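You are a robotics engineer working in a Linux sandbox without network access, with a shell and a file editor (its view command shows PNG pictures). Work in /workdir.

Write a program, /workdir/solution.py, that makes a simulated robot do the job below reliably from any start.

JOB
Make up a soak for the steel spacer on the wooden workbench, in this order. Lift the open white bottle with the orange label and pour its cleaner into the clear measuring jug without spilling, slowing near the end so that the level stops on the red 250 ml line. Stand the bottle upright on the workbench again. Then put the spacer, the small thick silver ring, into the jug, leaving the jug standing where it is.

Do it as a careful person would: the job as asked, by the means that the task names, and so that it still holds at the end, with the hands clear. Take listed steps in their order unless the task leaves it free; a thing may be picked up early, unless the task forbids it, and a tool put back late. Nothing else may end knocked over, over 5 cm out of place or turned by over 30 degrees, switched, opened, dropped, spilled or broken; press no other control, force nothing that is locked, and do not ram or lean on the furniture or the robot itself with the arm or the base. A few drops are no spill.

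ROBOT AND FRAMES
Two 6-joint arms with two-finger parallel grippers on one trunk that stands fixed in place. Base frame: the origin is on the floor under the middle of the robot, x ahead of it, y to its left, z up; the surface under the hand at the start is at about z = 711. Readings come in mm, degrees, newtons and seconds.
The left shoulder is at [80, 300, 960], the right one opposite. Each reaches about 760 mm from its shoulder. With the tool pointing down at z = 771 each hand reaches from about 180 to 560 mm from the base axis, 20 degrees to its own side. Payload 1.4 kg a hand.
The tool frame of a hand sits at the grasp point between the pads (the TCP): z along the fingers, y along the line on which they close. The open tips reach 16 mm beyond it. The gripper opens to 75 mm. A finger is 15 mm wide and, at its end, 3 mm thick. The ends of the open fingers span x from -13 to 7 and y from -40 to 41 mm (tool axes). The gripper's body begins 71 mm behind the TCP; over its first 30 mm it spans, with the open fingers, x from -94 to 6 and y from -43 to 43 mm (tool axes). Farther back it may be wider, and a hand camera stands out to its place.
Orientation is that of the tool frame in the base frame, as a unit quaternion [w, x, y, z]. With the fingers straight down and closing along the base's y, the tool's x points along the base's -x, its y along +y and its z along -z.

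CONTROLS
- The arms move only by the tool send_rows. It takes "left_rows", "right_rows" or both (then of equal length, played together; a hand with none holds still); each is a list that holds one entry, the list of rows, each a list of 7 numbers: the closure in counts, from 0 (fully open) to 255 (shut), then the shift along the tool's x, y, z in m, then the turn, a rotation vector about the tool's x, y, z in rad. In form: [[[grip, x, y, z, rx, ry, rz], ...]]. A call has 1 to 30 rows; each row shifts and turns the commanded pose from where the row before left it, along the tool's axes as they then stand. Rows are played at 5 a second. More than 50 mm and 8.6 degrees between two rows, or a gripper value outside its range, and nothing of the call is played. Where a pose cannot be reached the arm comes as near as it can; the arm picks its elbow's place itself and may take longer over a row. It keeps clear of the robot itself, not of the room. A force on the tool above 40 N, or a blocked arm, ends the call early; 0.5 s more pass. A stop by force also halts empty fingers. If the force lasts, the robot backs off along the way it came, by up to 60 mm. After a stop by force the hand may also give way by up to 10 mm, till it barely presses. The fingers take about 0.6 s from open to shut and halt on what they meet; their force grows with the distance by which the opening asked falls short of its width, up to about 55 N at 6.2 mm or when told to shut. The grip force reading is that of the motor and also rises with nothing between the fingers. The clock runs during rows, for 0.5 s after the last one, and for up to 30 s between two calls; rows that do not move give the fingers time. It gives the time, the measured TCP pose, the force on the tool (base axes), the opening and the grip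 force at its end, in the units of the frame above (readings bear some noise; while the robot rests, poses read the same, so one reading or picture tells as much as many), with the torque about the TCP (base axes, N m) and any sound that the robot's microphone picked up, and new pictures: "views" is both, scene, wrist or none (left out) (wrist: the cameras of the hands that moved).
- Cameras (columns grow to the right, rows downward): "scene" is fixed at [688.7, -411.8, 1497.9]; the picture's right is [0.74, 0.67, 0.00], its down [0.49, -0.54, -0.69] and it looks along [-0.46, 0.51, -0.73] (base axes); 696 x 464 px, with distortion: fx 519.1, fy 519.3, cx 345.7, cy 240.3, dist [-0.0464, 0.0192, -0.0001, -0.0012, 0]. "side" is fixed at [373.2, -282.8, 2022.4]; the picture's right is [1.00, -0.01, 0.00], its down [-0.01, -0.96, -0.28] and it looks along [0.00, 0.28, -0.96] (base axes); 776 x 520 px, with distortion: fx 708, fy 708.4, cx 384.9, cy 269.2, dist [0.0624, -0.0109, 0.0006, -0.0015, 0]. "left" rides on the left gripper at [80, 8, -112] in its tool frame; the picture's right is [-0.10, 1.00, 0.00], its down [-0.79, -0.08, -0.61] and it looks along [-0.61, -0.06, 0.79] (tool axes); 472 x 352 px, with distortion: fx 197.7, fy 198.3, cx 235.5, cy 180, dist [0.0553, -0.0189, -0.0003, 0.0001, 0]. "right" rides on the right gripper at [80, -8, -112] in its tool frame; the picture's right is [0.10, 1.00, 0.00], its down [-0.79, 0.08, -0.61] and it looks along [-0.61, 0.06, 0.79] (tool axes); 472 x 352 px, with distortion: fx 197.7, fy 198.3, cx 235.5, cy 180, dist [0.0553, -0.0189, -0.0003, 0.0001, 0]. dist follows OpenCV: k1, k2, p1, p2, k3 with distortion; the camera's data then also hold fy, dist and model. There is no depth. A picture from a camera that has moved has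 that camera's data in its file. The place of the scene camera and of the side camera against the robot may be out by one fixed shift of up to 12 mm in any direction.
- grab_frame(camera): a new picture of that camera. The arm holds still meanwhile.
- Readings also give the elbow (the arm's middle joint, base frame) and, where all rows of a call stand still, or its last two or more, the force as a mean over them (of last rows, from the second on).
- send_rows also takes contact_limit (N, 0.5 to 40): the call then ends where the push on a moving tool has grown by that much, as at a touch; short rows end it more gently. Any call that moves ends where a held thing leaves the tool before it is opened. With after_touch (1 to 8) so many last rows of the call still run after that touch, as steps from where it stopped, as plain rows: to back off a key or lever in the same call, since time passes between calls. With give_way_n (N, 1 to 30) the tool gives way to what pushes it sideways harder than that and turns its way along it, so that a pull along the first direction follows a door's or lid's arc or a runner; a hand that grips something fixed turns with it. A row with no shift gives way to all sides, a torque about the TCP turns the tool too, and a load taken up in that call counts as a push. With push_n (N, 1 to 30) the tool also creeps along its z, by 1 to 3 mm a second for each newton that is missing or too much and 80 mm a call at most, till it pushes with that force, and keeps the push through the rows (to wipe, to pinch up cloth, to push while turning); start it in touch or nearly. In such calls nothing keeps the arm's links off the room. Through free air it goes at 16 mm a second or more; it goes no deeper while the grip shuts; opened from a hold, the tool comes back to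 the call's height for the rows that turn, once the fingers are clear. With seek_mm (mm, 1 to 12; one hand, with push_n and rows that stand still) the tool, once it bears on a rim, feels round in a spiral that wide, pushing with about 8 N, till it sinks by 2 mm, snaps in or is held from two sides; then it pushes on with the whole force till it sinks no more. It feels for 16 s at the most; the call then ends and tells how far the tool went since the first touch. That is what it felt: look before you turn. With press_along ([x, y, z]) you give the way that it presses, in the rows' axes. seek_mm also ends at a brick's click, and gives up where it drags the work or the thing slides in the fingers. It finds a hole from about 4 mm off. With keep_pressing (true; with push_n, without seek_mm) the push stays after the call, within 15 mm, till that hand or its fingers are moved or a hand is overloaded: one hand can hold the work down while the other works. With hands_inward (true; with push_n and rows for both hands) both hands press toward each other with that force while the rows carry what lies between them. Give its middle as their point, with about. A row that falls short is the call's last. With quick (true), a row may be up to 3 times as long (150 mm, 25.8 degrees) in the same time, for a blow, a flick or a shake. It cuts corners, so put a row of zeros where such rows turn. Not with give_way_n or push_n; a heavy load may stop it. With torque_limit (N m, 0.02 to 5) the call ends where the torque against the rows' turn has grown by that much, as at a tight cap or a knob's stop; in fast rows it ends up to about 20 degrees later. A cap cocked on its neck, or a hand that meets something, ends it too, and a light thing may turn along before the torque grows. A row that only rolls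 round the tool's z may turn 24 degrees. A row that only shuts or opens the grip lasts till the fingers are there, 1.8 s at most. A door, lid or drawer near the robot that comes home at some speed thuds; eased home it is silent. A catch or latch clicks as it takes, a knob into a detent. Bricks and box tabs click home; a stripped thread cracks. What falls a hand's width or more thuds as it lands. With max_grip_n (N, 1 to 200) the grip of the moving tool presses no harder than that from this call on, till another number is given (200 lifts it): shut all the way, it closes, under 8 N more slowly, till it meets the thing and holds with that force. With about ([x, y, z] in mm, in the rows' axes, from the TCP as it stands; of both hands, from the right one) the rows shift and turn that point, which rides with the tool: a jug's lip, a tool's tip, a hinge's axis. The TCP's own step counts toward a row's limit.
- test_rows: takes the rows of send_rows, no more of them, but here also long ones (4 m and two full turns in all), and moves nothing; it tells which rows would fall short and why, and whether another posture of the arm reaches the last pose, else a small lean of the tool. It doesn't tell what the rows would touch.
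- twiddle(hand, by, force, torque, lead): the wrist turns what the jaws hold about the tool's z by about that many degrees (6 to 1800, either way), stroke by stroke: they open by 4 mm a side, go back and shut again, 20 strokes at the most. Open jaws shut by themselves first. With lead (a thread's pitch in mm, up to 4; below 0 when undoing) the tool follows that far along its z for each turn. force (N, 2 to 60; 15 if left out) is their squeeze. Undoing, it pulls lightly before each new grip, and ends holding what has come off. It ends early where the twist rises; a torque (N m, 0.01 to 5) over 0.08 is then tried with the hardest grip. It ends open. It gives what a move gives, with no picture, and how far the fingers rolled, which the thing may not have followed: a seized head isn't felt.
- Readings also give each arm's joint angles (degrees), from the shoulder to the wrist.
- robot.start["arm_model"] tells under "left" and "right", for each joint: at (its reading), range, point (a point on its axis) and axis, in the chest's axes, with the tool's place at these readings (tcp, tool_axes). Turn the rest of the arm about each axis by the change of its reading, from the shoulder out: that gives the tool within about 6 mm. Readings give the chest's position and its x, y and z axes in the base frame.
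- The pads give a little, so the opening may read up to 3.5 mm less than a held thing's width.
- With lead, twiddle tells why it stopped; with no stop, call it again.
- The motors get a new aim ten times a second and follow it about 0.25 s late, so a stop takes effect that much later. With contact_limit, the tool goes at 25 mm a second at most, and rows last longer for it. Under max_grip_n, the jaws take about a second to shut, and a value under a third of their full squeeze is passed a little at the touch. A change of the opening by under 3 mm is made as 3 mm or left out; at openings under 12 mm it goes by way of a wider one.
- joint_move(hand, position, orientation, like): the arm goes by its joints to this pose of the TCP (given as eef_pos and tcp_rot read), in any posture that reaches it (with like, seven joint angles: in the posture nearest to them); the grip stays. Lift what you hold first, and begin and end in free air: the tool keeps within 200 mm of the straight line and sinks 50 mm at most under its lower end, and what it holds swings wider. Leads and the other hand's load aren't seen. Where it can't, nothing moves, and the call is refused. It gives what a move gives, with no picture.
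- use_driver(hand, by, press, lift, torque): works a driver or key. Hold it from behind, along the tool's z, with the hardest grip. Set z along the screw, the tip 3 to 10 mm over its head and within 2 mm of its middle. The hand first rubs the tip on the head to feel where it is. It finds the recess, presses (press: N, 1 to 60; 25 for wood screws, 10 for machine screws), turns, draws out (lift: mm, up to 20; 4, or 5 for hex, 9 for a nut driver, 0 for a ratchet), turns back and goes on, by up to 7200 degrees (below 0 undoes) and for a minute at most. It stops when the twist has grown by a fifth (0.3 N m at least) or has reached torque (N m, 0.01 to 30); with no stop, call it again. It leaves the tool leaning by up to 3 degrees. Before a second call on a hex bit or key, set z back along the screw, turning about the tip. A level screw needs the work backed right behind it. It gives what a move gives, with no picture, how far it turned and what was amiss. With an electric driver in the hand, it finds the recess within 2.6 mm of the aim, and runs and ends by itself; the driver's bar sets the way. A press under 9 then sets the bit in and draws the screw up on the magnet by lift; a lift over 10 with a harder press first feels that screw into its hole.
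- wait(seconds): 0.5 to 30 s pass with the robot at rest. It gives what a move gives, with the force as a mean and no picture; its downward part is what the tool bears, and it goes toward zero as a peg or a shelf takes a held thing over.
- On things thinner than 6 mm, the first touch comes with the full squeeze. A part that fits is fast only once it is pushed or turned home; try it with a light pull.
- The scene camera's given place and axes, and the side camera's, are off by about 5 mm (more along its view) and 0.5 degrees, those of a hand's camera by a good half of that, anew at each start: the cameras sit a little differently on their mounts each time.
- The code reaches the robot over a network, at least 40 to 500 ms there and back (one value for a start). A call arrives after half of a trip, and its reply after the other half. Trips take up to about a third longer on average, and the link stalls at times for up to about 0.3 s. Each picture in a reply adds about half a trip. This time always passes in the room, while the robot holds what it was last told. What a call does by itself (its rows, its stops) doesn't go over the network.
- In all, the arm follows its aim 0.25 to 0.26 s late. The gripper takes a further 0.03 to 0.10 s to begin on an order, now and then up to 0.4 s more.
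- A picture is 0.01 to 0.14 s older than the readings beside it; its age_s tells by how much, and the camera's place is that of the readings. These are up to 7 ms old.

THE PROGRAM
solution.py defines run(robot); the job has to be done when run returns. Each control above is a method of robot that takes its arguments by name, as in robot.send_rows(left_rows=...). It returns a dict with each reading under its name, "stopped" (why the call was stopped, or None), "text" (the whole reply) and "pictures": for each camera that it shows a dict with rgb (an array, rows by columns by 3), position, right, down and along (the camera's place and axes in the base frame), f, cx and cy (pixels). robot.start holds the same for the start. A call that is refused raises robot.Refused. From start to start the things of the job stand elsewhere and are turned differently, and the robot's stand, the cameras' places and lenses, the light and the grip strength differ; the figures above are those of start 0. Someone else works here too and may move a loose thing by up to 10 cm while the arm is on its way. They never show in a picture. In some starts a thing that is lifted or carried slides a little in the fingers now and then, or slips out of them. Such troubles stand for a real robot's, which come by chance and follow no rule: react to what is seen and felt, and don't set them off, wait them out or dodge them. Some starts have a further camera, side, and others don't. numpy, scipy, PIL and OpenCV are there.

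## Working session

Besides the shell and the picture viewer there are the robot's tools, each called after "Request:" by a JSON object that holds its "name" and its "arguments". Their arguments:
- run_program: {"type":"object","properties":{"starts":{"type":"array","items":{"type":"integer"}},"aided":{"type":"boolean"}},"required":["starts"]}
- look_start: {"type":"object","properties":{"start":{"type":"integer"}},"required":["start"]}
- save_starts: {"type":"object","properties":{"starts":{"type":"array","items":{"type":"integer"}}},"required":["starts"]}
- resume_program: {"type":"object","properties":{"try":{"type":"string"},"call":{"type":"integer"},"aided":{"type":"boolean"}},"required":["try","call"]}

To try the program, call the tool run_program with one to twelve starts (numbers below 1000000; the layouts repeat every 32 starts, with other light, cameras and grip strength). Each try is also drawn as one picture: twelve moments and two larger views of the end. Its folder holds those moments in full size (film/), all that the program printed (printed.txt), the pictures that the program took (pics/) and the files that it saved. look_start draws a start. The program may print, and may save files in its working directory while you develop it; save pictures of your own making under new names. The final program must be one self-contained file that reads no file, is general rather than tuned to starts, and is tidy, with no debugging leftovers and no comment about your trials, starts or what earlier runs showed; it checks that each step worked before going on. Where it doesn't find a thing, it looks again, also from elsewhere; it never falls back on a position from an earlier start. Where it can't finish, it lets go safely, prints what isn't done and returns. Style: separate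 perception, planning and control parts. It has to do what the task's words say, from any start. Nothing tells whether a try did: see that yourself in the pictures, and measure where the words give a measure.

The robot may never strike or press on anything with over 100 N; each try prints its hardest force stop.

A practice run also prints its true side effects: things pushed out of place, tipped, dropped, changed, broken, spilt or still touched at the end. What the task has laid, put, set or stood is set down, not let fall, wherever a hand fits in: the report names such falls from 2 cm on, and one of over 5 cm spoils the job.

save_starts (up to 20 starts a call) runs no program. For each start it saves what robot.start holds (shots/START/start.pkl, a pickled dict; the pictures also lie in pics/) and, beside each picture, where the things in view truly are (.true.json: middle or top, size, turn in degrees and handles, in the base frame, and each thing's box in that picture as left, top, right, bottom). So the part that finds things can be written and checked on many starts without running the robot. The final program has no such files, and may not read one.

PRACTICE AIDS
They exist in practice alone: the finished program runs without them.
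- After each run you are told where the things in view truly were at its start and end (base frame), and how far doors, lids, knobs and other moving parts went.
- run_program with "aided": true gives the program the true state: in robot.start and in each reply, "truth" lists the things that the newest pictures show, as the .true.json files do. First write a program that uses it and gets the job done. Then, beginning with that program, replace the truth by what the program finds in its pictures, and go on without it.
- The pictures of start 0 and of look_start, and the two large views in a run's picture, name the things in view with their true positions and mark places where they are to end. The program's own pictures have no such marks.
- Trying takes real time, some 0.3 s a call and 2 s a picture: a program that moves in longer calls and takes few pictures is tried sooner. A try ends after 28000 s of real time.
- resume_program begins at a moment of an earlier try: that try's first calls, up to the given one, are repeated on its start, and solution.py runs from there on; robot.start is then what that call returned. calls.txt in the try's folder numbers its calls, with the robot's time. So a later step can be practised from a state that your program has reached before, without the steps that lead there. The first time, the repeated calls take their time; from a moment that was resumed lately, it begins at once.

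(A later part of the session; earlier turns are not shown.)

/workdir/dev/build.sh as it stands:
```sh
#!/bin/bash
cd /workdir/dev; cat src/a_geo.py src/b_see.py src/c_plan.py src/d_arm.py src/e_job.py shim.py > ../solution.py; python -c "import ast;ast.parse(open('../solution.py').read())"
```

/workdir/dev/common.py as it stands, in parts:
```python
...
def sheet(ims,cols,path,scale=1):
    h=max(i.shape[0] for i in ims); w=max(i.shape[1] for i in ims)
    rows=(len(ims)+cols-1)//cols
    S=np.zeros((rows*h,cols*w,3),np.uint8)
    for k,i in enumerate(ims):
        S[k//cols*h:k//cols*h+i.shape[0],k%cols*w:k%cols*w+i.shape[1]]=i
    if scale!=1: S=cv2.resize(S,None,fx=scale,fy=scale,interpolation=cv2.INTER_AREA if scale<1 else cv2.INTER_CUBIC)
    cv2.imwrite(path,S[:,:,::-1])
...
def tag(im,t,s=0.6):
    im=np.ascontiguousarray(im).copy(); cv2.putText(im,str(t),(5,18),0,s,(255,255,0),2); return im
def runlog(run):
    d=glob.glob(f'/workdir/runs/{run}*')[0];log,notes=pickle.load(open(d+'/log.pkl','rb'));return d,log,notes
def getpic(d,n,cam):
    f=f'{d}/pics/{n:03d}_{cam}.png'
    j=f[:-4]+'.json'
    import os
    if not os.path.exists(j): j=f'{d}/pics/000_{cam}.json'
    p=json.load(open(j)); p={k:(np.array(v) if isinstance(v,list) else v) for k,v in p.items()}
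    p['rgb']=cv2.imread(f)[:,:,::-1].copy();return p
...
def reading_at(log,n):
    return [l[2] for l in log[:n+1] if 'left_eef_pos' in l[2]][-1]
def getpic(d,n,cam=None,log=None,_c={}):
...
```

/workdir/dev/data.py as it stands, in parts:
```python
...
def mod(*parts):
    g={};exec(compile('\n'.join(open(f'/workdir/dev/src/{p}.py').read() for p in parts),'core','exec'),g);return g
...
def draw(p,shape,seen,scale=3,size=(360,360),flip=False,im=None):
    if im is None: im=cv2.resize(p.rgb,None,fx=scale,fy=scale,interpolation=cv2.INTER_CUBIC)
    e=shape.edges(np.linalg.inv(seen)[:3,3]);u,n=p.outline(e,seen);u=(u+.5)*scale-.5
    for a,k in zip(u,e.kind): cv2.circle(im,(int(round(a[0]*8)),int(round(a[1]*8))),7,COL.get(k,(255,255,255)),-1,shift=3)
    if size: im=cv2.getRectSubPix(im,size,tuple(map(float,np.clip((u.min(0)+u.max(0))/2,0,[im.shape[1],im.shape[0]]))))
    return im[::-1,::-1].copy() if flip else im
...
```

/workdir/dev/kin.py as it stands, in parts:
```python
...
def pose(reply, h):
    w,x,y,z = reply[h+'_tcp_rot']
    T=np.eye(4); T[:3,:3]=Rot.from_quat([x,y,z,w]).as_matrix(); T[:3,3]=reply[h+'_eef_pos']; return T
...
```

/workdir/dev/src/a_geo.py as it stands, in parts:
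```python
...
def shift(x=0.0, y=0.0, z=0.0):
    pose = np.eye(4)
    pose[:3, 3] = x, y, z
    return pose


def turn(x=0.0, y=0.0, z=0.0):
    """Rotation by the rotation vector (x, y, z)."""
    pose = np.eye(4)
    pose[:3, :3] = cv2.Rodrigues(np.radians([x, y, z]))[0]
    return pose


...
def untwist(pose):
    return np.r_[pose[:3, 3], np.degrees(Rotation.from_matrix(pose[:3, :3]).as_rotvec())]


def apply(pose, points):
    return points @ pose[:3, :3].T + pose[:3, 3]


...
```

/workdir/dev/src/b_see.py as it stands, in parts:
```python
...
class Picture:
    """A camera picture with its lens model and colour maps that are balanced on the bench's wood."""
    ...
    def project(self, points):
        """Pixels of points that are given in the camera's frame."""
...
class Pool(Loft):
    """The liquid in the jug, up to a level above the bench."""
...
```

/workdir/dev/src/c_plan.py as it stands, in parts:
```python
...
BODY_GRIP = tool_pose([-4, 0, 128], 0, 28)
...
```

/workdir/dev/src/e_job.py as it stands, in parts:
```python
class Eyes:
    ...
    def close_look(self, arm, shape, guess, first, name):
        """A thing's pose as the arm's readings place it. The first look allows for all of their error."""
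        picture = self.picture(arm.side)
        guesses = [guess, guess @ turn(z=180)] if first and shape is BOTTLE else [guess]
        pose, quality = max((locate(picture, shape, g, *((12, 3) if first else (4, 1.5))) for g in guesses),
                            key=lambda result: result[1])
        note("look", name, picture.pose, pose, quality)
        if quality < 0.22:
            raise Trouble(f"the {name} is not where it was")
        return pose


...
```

View /workdir/v/a.png

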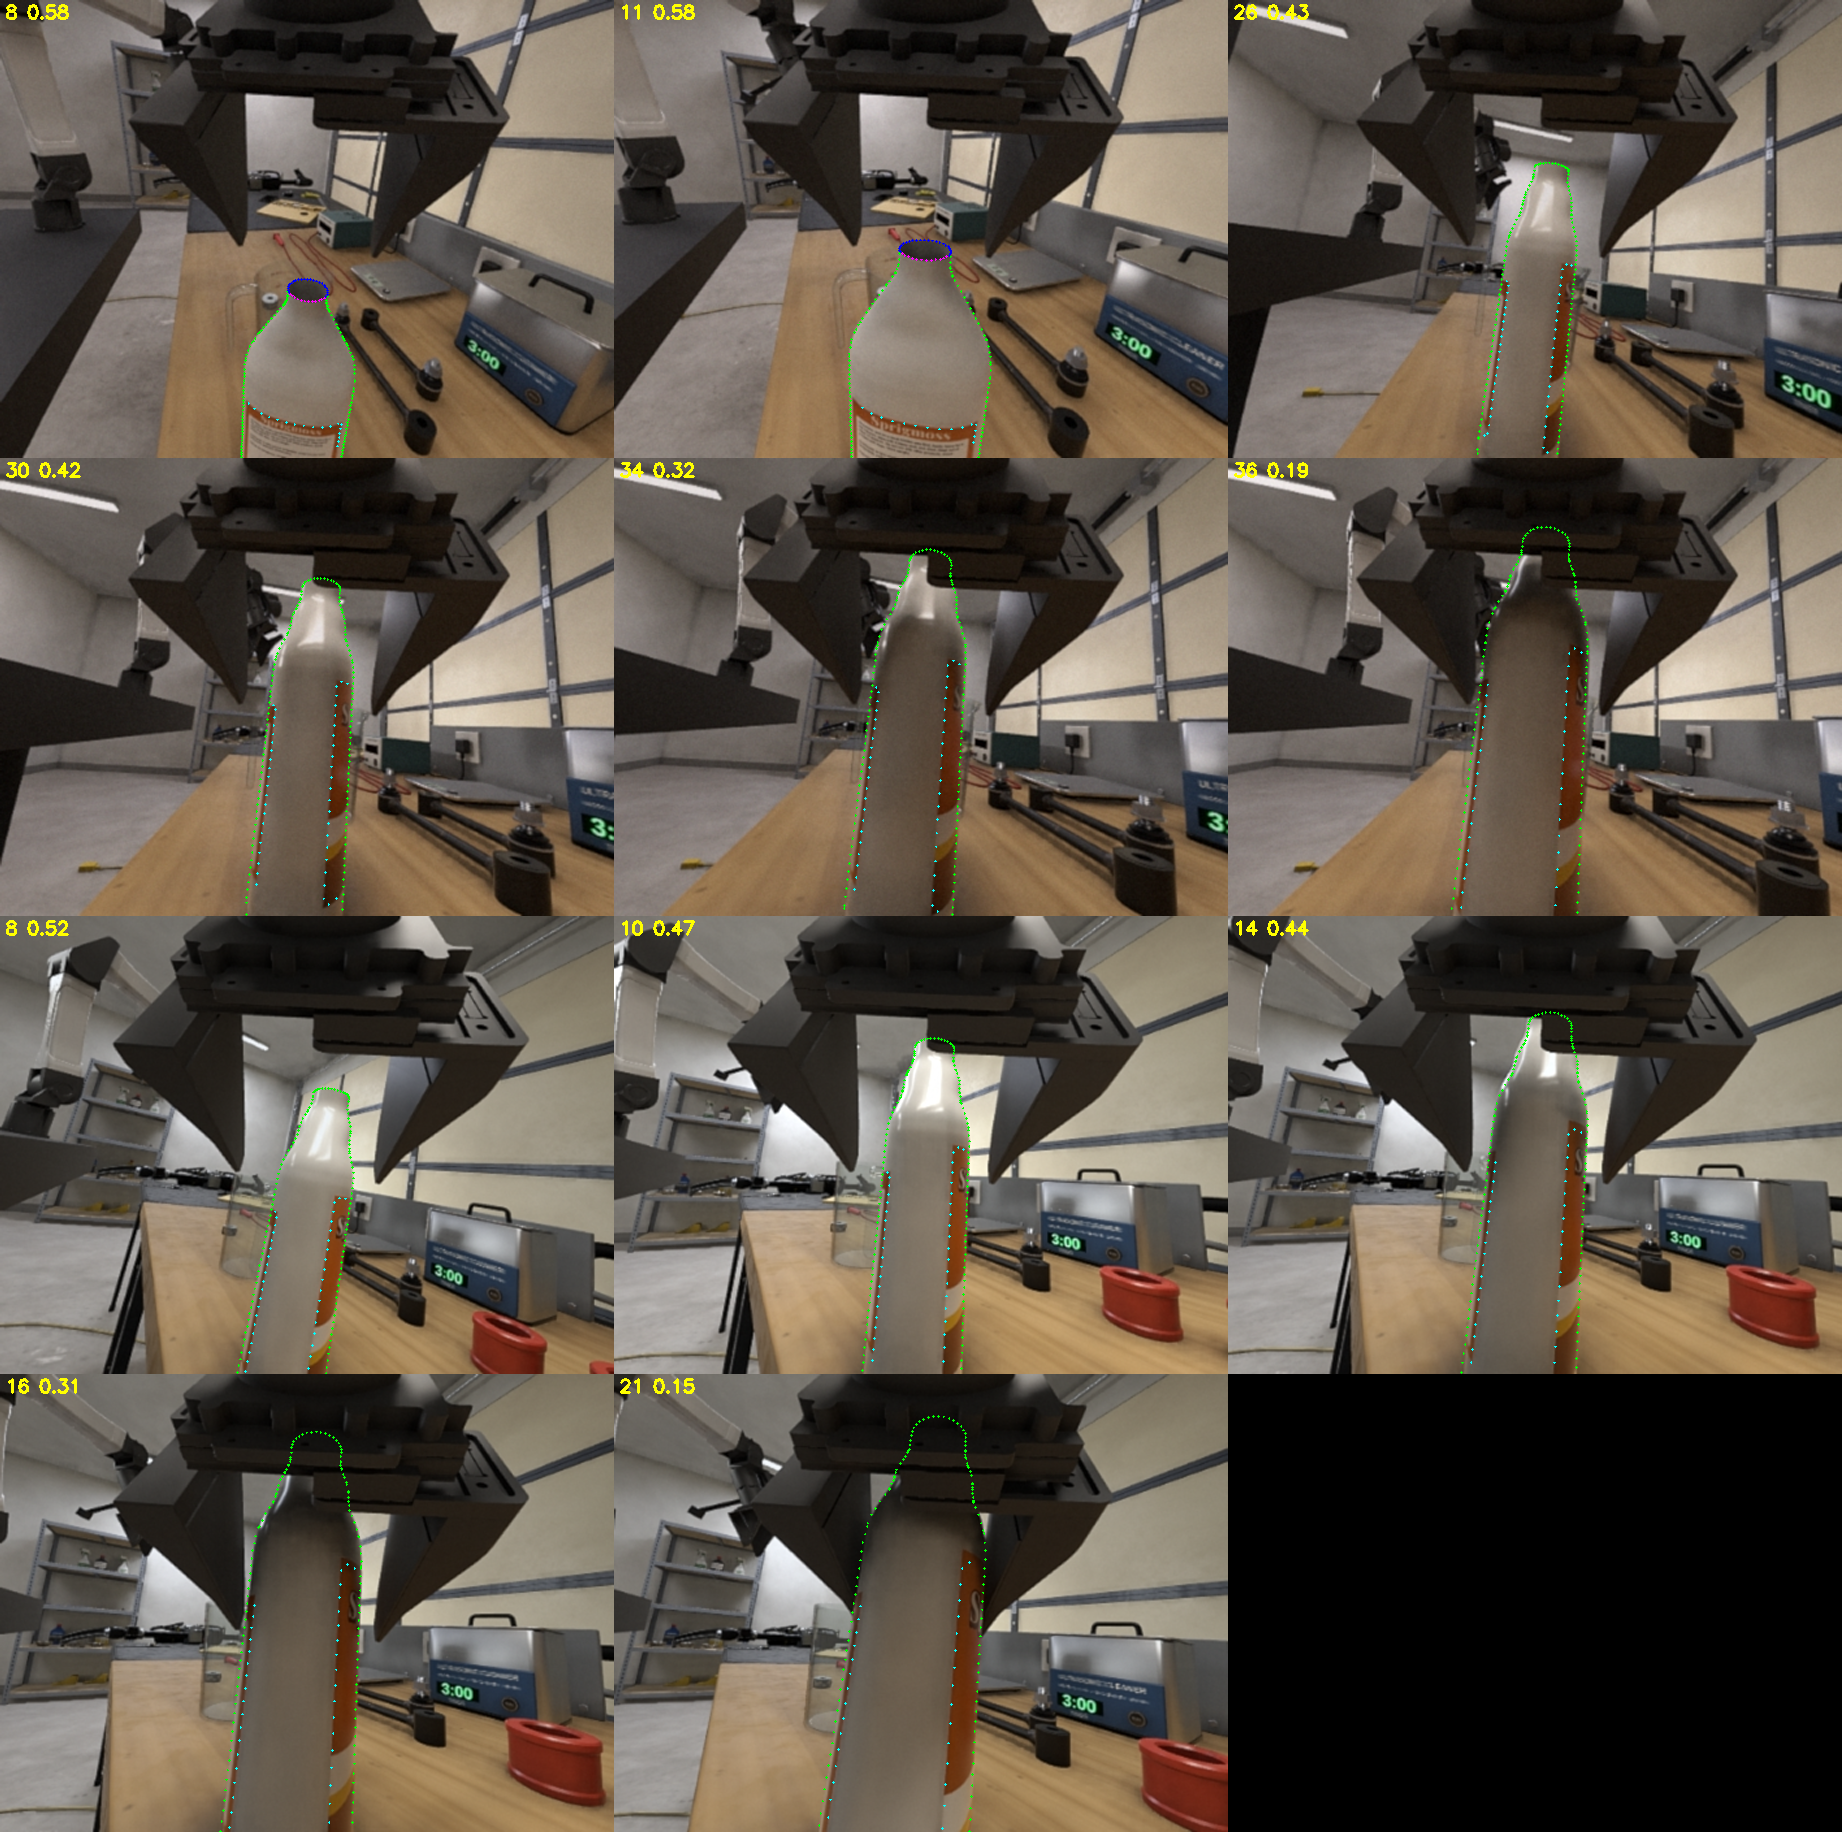

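```bash
cd /workdir/dev; sed -i 's/if quality < 0.22:/if quality < (0.22 if first else 0.1):/' src/e_job.py; ./build.sh; python - <<'E'
from data import *;G=mod('a_geo','b_see','c_plan');globals().update(G)
from kin import pose
for run in('009_start0','009_start26'):
    d,log,notes=runlog(run)
    for n in notes:
        if n[1]=='look':
            T=pose(reading_at(log,n[0]),'right');print(n[0],untwist(inv(n[4])@T@inv(BODY_GRIP)))
    print([ (l[0][0],l[2].get('clock')) for l in log])
E
```

```text
8 [ -8.6 110.1 191.   19.1  24.  -84.7]
11 [ -2.2  73.9 138.3  20.3  21.5 -84. ]
26 [-98.4  -1.2  35.1  -2.6   1.2  -1.1]
30 [-62.1  -0.1   9.1  -0.2  -0.7   0.7]
34 [-41.8  -2.3   1.3  -0.1  -0.2  -0.6]
36 [-19.9  -0.3   0.6   0.2  -0.5  -0.8]
[('s', 0.0), ('s', 3.1), ('s', 6.1), ('g', None), ('g', None), ('g', None), ('g', None), ('s', 13.8), ('g', None), ('s', 16.0), ('s', 16.8), ('g', None), ('s', 18.1), ('s', 18.9), ('s', 19.7), ('s', 22.6), ('g', None), ('s', 28.1), ('g', None), ('s', 29.2), ('s', 30.9), ('s', 32.3), ('s', 34.9), ('g', None), ('g', None), ('s', 46.2), ('g', None), ('s', 48.0), ('s', 49.0), ('s', 49.8), ('g', None), ('s', 51.0), ('s', 51.8), ('s', 52.6), ('g', None), ('s', 53.9), ('g', None)]
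8 [-89.5  -9.3  38.7  -5.7  -0.7   2. ]
10 [-64.6   3.2   9.2   0.7  -0.1   0. ]
14 [-40.6   0.2   2.6  -0.2  -0.8   0.8]
16 [-21.5  -0.1  -2.4   0.7   1.1  -0.5]
21 [-4.1 -2.3  0.7 -1.1  0.3  0.6]
[('s', 0.0), ('s', 3.4), ('s', 6.4), ('g', None), ('g', None), ('g', None), ('g', None), ('s', 16.8), ('g', None), ('s', 18.8), ('g', None), ('s', 20.2), ('s', 20.9), ('s', 21.7), ('g', None), ('s', 23.0), ('g', None), ('s', 24.3), ('s', 25.0), ('s', 25.9), ('s', 27.5), ('g', None)]
```

Request:
{"name": "run_program", "arguments": {"starts": [0,26], "aided": true}}

```text
start 0: the program ran to its end; ended at 236 s after 233 calls; force stops 0; side effects: none; picture: runs/010_start0/film.png
truly, at the start (base frame, mm): bath cleaner bottle middle [382.0, -142.0, 835.0], turned 149.0 degrees; measuring jug middle [417.0, 23.0, 783.0], turned 179.0 degrees; wooden workbench top [610.0, -87.0, 711.0], turned -90.0 degrees; thick steel spacer middle [435.0, 157.0, 720.0], turned -100.0 degrees; lid middle [450.0, -380.0, 723.0], turned -90.0 degrees; red bar bush middle [560.0, -260.0, 733.0], turned -90.0 degrees; red bar bush middle [570.0, -350.0, 733.0], turned -90.0 degrees; two-core probe lead middle [618.0, 343.0, 714.0]; red test probe middle [550.0, 503.0, 722.0], turned 90.0 degrees; short end link nut middle [615.0, -110.0, 759.0], turned 90.0 degrees; long end link nut middle [550.0, 45.0, 759.0], turned -90.0 degrees; grease tub lid middle [680.0, -430.0, 760.0], turned -90.0 degrees; long end link middle [550.0, -56.0, 742.0], turned -90.0 degrees; grease tub middle [680.0, -430.0, 736.0], turned -90.0 degrees; test supply power key middle [705.0, 424.0, 738.0], slid to -0.0 (shut 0.0, open 2.0); short end link middle [615.0, -34.0, 742.0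], turned 90.0 degrees
truly, at the end (base frame, mm): bath cleaner bottle middle [382.0, -145.0, 835.0], turned 74.0 degrees; measuring jug middle [417.0, 23.0, 783.0], turned 179.0 degrees; wooden workbench top [610.0, -87.0, 711.0], turned -90.0 degrees; thick steel spacer middle [424.0, 25.0, 724.0], turned -62.0 degrees; lid middle [450.0, -380.0, 723.0], turned -90.0 degrees; vice jaw middle [260.0, -670.0, 781.0], slid to 0.0 (shut 0.0, open 80.0); vice screw bar middle [185.0, -670.0, 757.0], turned to 0.0 degrees (shut 0.0, open 200.0); red test probe middle [550.0, 503.0, 722.0], turned 90.0 degrees; red bar bush middle [570.0, -350.0, 733.0], turned -90.0 degrees; red bar bush middle [560.0, -260.0, 733.0], turned -90.0 degrees; steel parts dish middle [540.0, -620.0, 732.0], turned -90.0 degrees; two-core probe lead middle [618.0, 343.0, 714.0]
truly, parts that move: test supply power key slides from 0 (shut) to 2 (open) mm: -0 at the start, -0 to -0 on the way, -0 at the end; parts scale tare button slides from 0 (shut) to 2 (open) mm: -0 at the start, -0 to -0 on the way, -0 at the end; parts bath run key slides from 0 (shut) to 2 (open) mm: -0 at the start, -0 to -0 on the way, -0 at the end; vice jaw slides from 0 (shut) to 80 (open) mm: 0 at the start, 0 to 0 on the way, 0 at the end; vice screw bar turns from 0 (shut) to 200 (open) degrees: 0 at the start, 0 to 0 on the way, 0 at the end

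start 26: the program ran to its end; ended at 207 s after 214 calls; force stops 0; side effects: none; picture: runs/010_start26/film.png
truly, at the start (base frame, mm): bath cleaner bottle middle [377.0, -252.0, 835.0], turned 51.0 degrees; measuring jug middle [433.0, -42.0, 783.0], turned -111.0 degrees; wooden workbench top [660.0, -137.0, 711.0], turned -90.0 degrees; thick steel spacer middle [468.0, 196.0, 720.0], turned -156.0 degrees; red bar bush middle [610.0, -310.0, 733.0], turned -90.0 degrees; lid middle [500.0, -430.0, 723.0], turned -90.0 degrees; red bar bush middle [620.0, -400.0, 733.0], turned -90.0 degrees; short end link nut middle [665.0, -160.0, 759.0], turned 90.0 degrees; long end link middle [600.0, -106.0, 742.0], turned -90.0 degrees; red test probe middle [600.0, 453.0, 722.0], turned 90.0 degrees; short end link middle [665.0, -84.0, 742.0], turned 90.0 degrees; grease tub lid middle [730.0, -480.0, 760.0], turned -90.0 degrees; two-core probe lead middle [668.0, 293.0, 714.0]; grease tub middle [730.0, -480.0, 736.0], turned -90.0 degrees; parts bath run key middle [789.0, -228.0, 741.0], slid to -0.0 (shut 0.0, open 2.0); long end link nut middle [600.0, -5.0, 759.0], turned -90.0 degrees
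truly, at the end (base frame, mm): bath cleaner bottle middle [380.0, -254.0, 835.0], turned 51.0 degrees; measuring jug middle [433.0, -42.0, 783.0], turned -111.0 degrees; wooden workbench top [660.0, -137.0, 711.0], turned -90.0 degrees; thick steel spacer middle [442.0, -28.0, 724.0], turned -174.0 degrees; lid middle [500.0, -430.0, 723.0], turned -90.0 degrees; vice jaw middle [310.0, -720.0, 781.0], slid to 0.0 (shut 0.0, open 80.0); vice screw bar middle [235.0, -720.0, 757.0], turned to 0.0 degrees (shut 0.0, open 200.0); red test probe middle [600.0, 453.0, 722.0], turned 90.0 degrees; red bar bush middle [620.0, -400.0, 733.0], turned -90.0 degrees; red bar bush middle [610.0, -310.0, 733.0], turned -90.0 degrees
truly, parts that move: parts bath run key slides from 0 (shut) to 2 (open) mm: -0 at the start, -0 to -0 on the way, -0 at the end; vice jaw slides from 0 (shut) to 80 (open) mm: 0 at the start, 0 to 0 on the way, 0 at the end; test supply power key slides from 0 (shut) to 2 (open) mm: -0 at the start, -0 to -0 on the way, -0 at the end; vice screw bar turns from 0 (shut) to 200 (open) degrees: 0 at the start, 0 to 0 on the way, 0 at the end; parts scale tare button slides from 0 (shut) to 2 (open) mm: -0 at the start, -0 to -0 on the way, -0 at the end
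```

```bash
cd /workdir/dev; cat > vpour.py <<'E'
from data import *;G=mod('a_geo','b_see','c_plan');globals().update(G)
import sys
ims=[]
step=int(sys.argv[2]) if len(sys.argv)>2 else 3
for run in sys.argv[1].split(','):
    d,log,notes=runlog(run)
    g={n[0]:n for n in notes if n[1]=='gauge'}
    P=[n for n in notes if n[1]=='pour']
    for n in P: print(n[0],'t %.1f tilt %.1f/%.1f area %.0f'%n[2:6],'lev',n[6] and round(n[6],1),'vol %.0f flow %.1f'%n[7:9],('q %.2f'%g[n[0]][5],g[n[0]][3]) if n[0] in g else '')
    print([(k,round(g[k][4],1),round(g[k][5],2)) for k in list(g)[-2:]],[n for n in notes if n[1]=='weight'])
    ks=[n[0] for n in P if n[5]>0][::step]+list(g)[-1:]
    seen=list(g.values())[0][2]
    for k in ks:
        p=Picture(getpic(d,k),False);im=cv2.resize(p.rgb,None,fx=3,fy=3,interpolation=cv2.INTER_CUBIC)
        if k in g and g[k][4]:
            x=g[k][3];draw(p,Pool(g[k][4]),turn(*x[:3])@g[k][2]@shift(*x[3:6]),3,None,im=im)
        c=(p.project(apply(seen,np.array([0,0,40.])))+.5)*3
        ims.append(tag(cv2.getRectSubPix(im,(380,380),tuple(map(float,c)))[::-1,::-1],k))
sheet(ims,5,'/workdir/v/a.png')
E
python vpour.py 010_start0,010_start26 4
```

```text
54 t 76.5 tilt 42.0/41.8 area 0 lev None vol 0 flow 0.0 
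56 t 78.0 tilt 46.0/45.4 area 0 lev None vol 0 flow 0.0 
58 t 79.5 tilt 50.0/49.7 area 0 lev None vol 0 flow 0.0 
60 t 81.0 tilt 54.0/53.5 area 0 lev None vol 0 flow 0.0 
62 t 82.5 tilt 58.0/57.4 area 0 lev None vol 0 flow 0.0 
64 t 83.8 tilt 61.5/61.0 area 0 lev None vol 0 flow 0.0 
66 t 85.0 tilt 64.3/64.0 area 0 lev None vol 0 flow 0.0 
72 t 88.7 tilt 66.5/66.4 area 0 lev None vol 0 flow 0.0 
74 t 89.8 tilt 68.5/68.2 area 0 lev None vol 0 flow 0.0 
76 t 90.8 tilt 70.1/70.2 area 0 lev None vol 0 flow 0.0 
78 t 91.9 tilt 71.7/71.5 area 0 lev None vol 0 flow 0.0 
80 t 93.0 tilt 73.0/73.2 area 0 lev None vol 0 flow 0.0 
82 t 94.0 tilt 74.3/74.3 area 0 lev None vol 0 flow 0.0 
84 t 95.1 tilt 75.6/75.7 area 0 lev None vol 0 flow 0.0 
86 t 96.2 tilt 76.9/76.9 area 0 lev None vol 0 flow 0.0 
88 t 97.2 tilt 78.2/78.1 area 0 lev None vol 0 flow 0.0 
90 t 98.3 tilt 79.5/79.7 area 0 lev None vol 0 flow 0.0 
92 t 99.4 tilt 80.8/81.1 area 0 lev None vol 0 flow 0.0 
94 t 100.5 tilt 82.0/82.4 area 0 lev None vol 0 flow 0.0 
96 t 101.6 tilt 83.3/83.6 area 17 lev None vol 0 flow 0.0 
98 t 102.8 tilt 84.6/85.3 area 365 lev None vol 0 flow 0.0 
100 t 103.7 tilt 85.1/86.1 area 1276 lev None vol 0 flow 0.0 
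102 t 104.6 tilt 85.6/86.6 area 1704 lev 9.6 vol 37 flow 40.6 ('q 0.42', array([ 3.8, -0.1, -0.1,  2.5, -8.6, 11. ]))
104 t 106.1 tilt 85.2/86.7 area 1848 lev 10.9 vol 46 flow 6.0 ('q 0.36', array([ 1.1, -0. ,  0.3, -1.9, 10.6,  4.8]))
106 t 107.5 tilt 86.4/87.3 area 2034 lev None vol 46 flow 6.0 
108 t 108.8 tilt 87.0/88.3 area 1892 lev None vol 46 flow 6.0 
110 t 110.2 tilt 87.5/88.6 area 2614 lev 19.8 vol 106 flow 43.0 ('q 0.39', array([  3.5,  -0. ,   0.2,   3.8, -11.7,   7.4]))
112 t 111.6 tilt 86.5/88.4 area 2696 lev 22.6 vol 125 flow 13.6 ('q 0.36', array([  2.4,   0.1,   0.3,   4.5, -13.9,   1.3]))
114 t 113.1 tilt 87.2/88.5 area 2588 lev None vol 125 flow 13.6 
116 t 114.4 tilt 87.7/88.8 area 2590 lev None vol 125 flow 13.6 
118 t 116.0 tilt 88.2/89.2 area 2607 lev None vol 125 flow 13.6 
120 t 117.5 tilt 88.8/89.9 area 2850 lev None vol 125 flow 13.6 
122 t 118.9 tilt 89.3/90.3 area 2867 lev None vol 125 flow 13.6 
124 t 120.2 tilt 89.8/91.0 area 3213 lev None vol 125 flow 13.6 
126 t 121.4 tilt 90.3/91.5 area 3238 lev None vol 125 flow 13.6 
128 t 122.9 tilt 90.8/92.0 area 3498 lev None vol 125 flow 13.6 
130 t 124.4 tilt 91.4/93.2 area 3559 lev None vol 125 flow 13.6 
132 t 125.8 tilt 91.9/93.6 area 3662 lev None vol 125 flow 13.6 
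134 t 127.3 tilt 92.5/94.4 area 3903 lev None vol 125 flow 13.6 
136 t 128.6 tilt 93.1/94.9 area 4027 lev None vol 125 flow 13.6 
138 t 130.1 tilt 93.7/95.8 area 4335 lev None vol 125 flow 13.6 
140 t 131.7 tilt 94.4/96.5 area 4675 lev None vol 125 flow 13.6 
142 t 133.0 tilt 95.1/97.3 area 4890 lev None vol 125 flow 13.6 
144 t 134.5 tilt 95.8/98.3 area 5097 lev None vol 125 flow 13.6 
146 t 136.1 tilt 96.6/99.3 area 5101 lev None vol 125 flow 13.6 
148 t 137.7 tilt 97.4/100.3 area 5151 lev None vol 125 flow 13.6 
150 t 138.9 tilt 98.3/101.1 area 5086 lev None vol 125 flow 13.6 
152 t 140.5 tilt 99.2/102.0 area 5154 lev None vol 125 flow 13.6 
154 t 142.0 tilt 100.3/103.1 area 5040 lev None vol 125 flow 13.6 
156 t 143.7 tilt 101.5/104.3 area 5120 lev None vol 125 flow 13.6 
158 t 145.4 tilt 102.7/105.5 area 5094 lev None vol 125 flow 13.6 
160 t 147.1 tilt 103.9/106.8 area 5082 lev None vol 125 flow 13.6 
162 t 148.6 tilt 105.1/107.8 area 5088 lev None vol 125 flow 13.6 
164 t 150.2 tilt 106.3/109.0 area 5076 lev None vol 125 flow 13.6 
166 t 151.7 tilt 107.5/110.3 area 5057 lev None vol 125 flow 13.6 
168 t 152.9 tilt 108.7/111.7 area 5124 lev None vol 125 flow 13.6 
170 t 154.5 tilt 109.9/112.6 area 5042 lev None vol 125 flow 13.6 
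172 t 156.1 tilt 111.1/113.7 area 5170 lev None vol 125 flow 13.6 
174 t 157.6 tilt 112.3/115.1 area 5114 lev None vol 125 flow 13.6 
176 t 158.9 tilt 113.5/116.1 area 5050 lev None vol 125 flow 13.6 
178 t 160.6 tilt 114.7/117.4 area 5033 lev None vol 125 flow 13.6 
180 t 162.1 tilt 115.9/118.8 area 2641 lev None vol 125 flow 13.6 
182 t 163.4 tilt 117.1/119.9 area 3481 lev None vol 125 flow 13.6 Traceback (most recent call last):
  File "/workdir/dev/vpour.py", line 10, in <module>
    print([(k,round(g[k][4],1),round(g[k][5],2)) for k in list(g)[-2:]],[n for n in notes if n[1]=='weight'])
              ~~~~~^^^^^^^^^^^
TypeError: type NoneType doesn't define __round__ method
```

View /workdir/v/a.png

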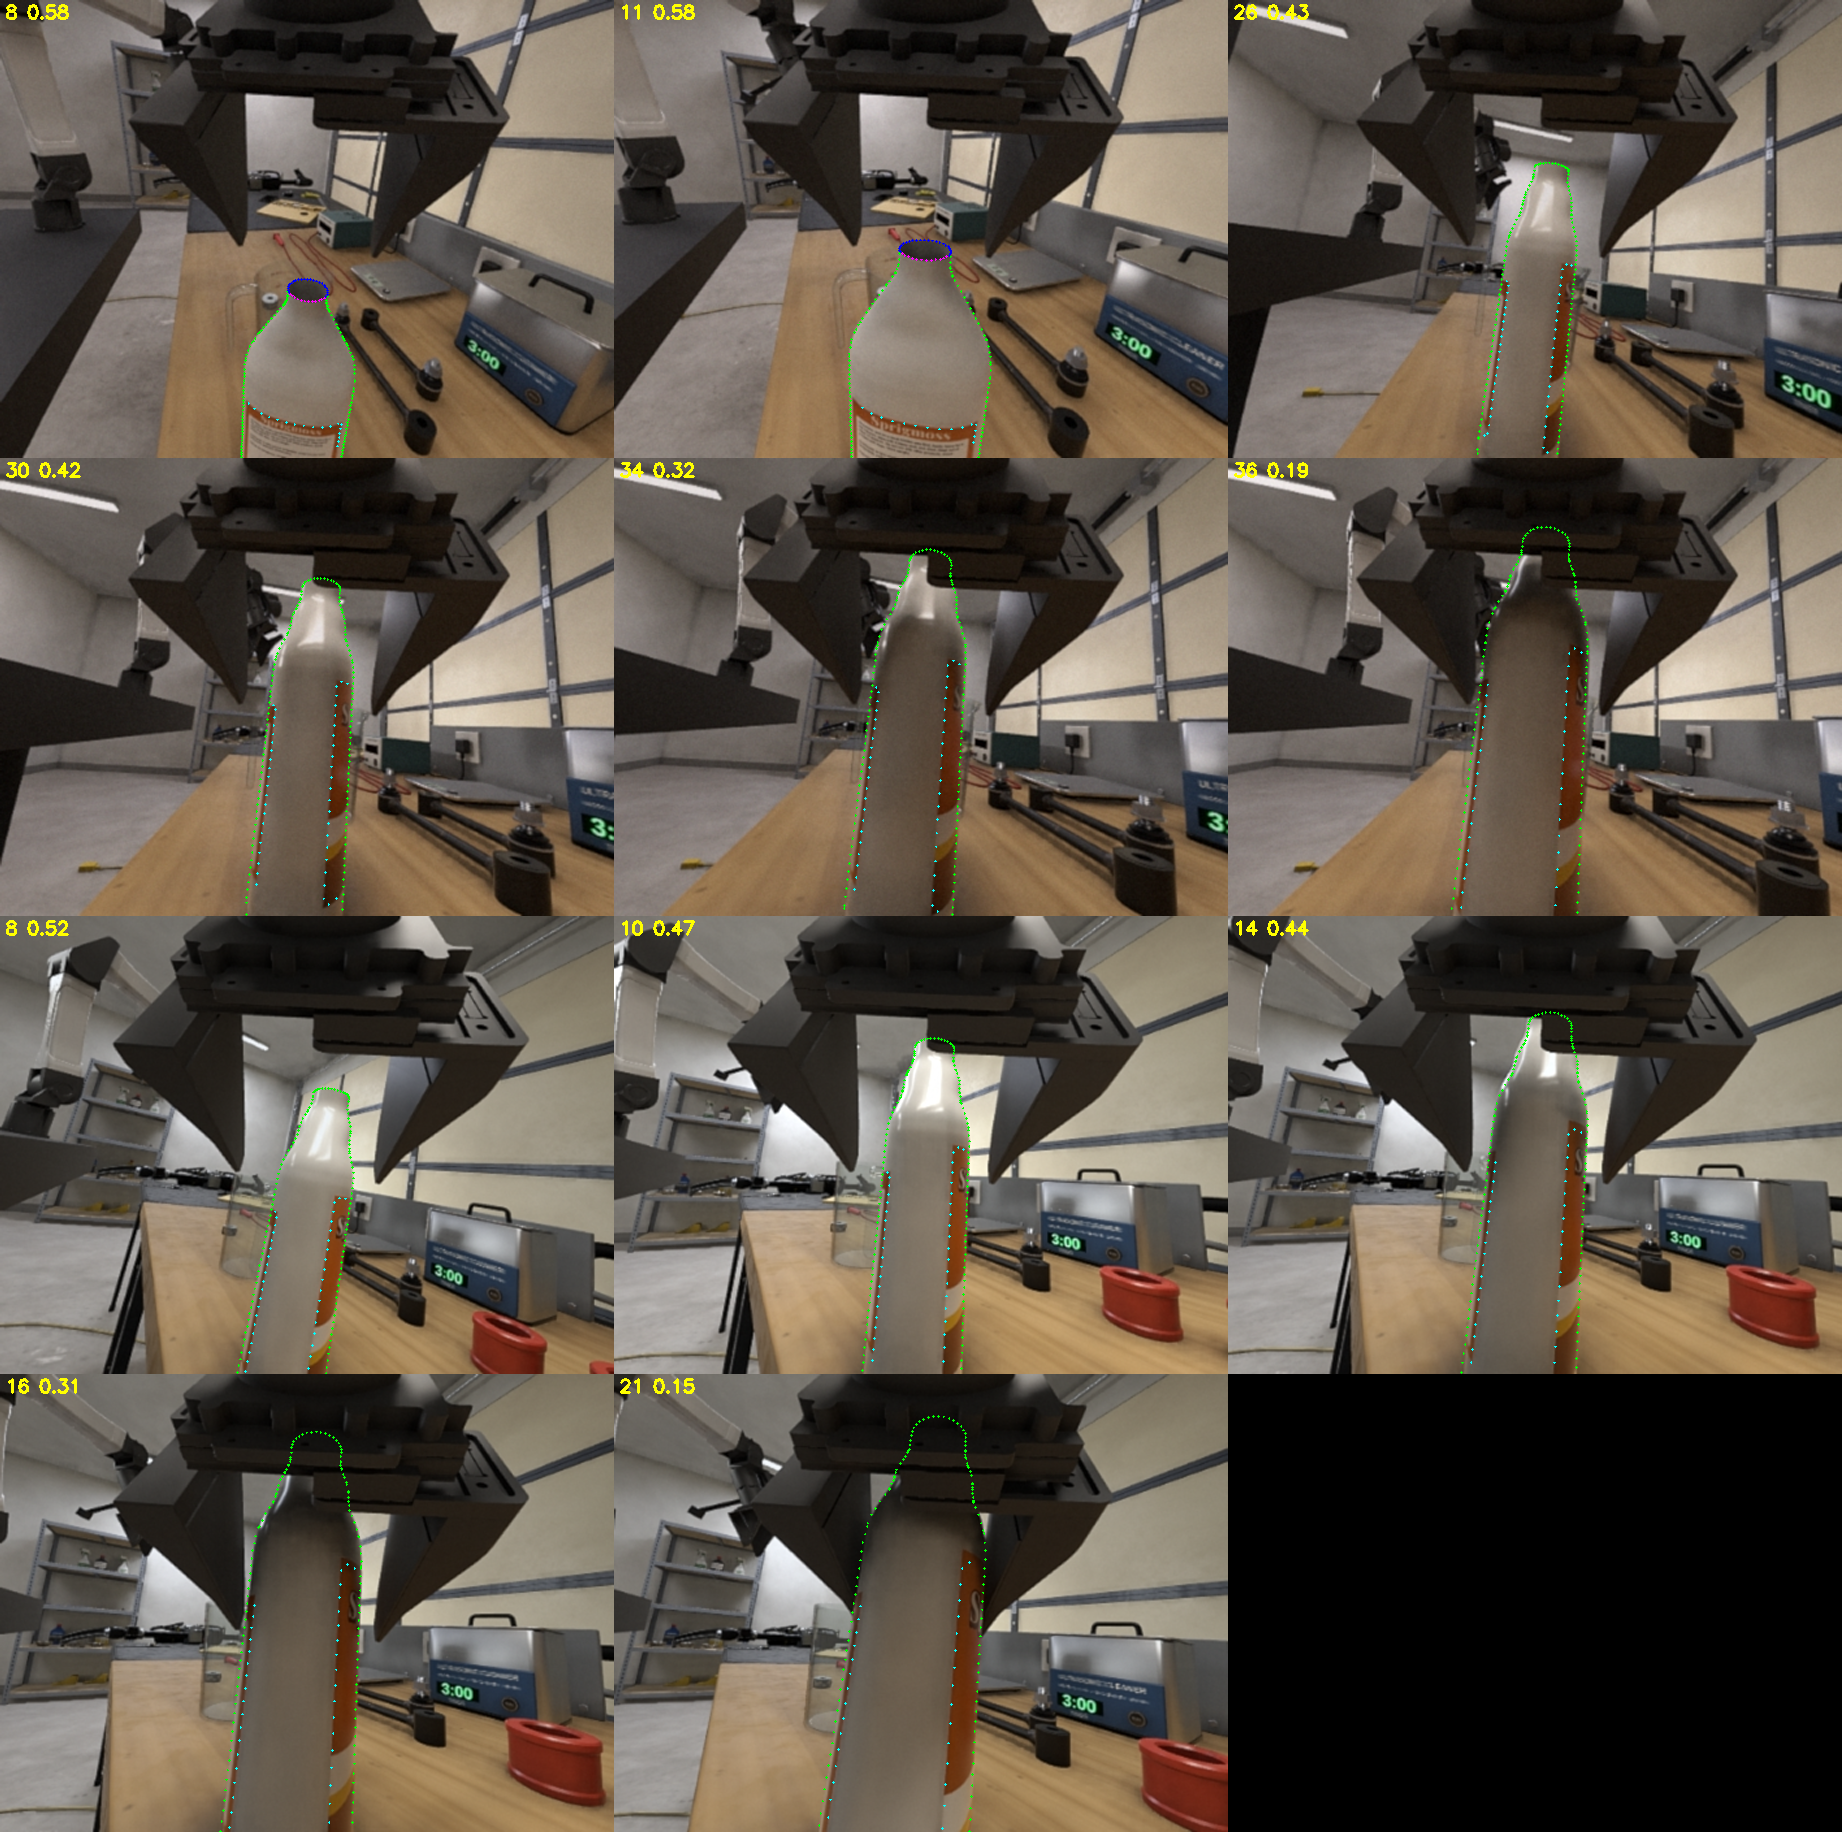

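View /workdir/runs/010_start0/film.png

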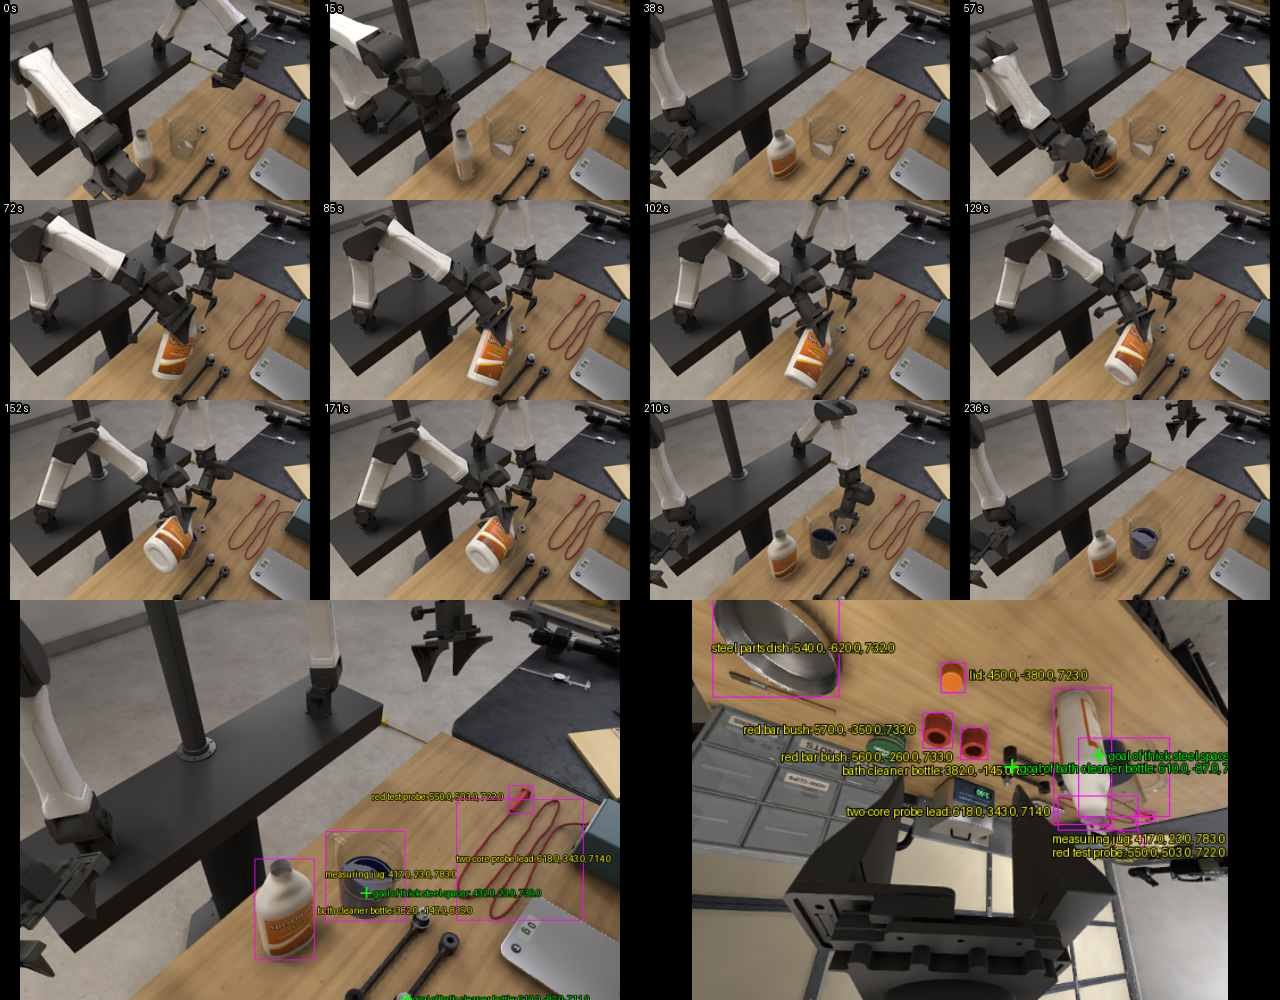

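```bash
cd /workdir/dev; sed -i 's/round(g\[k\]\[4\],1)/g[k][4] and round(g[k][4],1)/' vpour.py; sed -i 's/    for n in P: print/    for n in P if len(sys.argv)>3 else []: print/' vpour.py; python vpour.py 010_start0,010_start26 5
```

```text
[(186, None, 0.21), (188, None, 0.23)] [(44, 'weight', np.float64(5.806601036668462)), (46, 'weight', np.float64(6.275540291544792)), (193, 'weight', np.float64(1.1769143753086526))]
[(163, None, 0.2), (165, None, 0.2)] [(29, 'weight', np.float64(6.366922297385836)), (31, 'weight', np.float64(6.260327776903714)), (170, 'weight', np.float64(0.626047228268793))]
```

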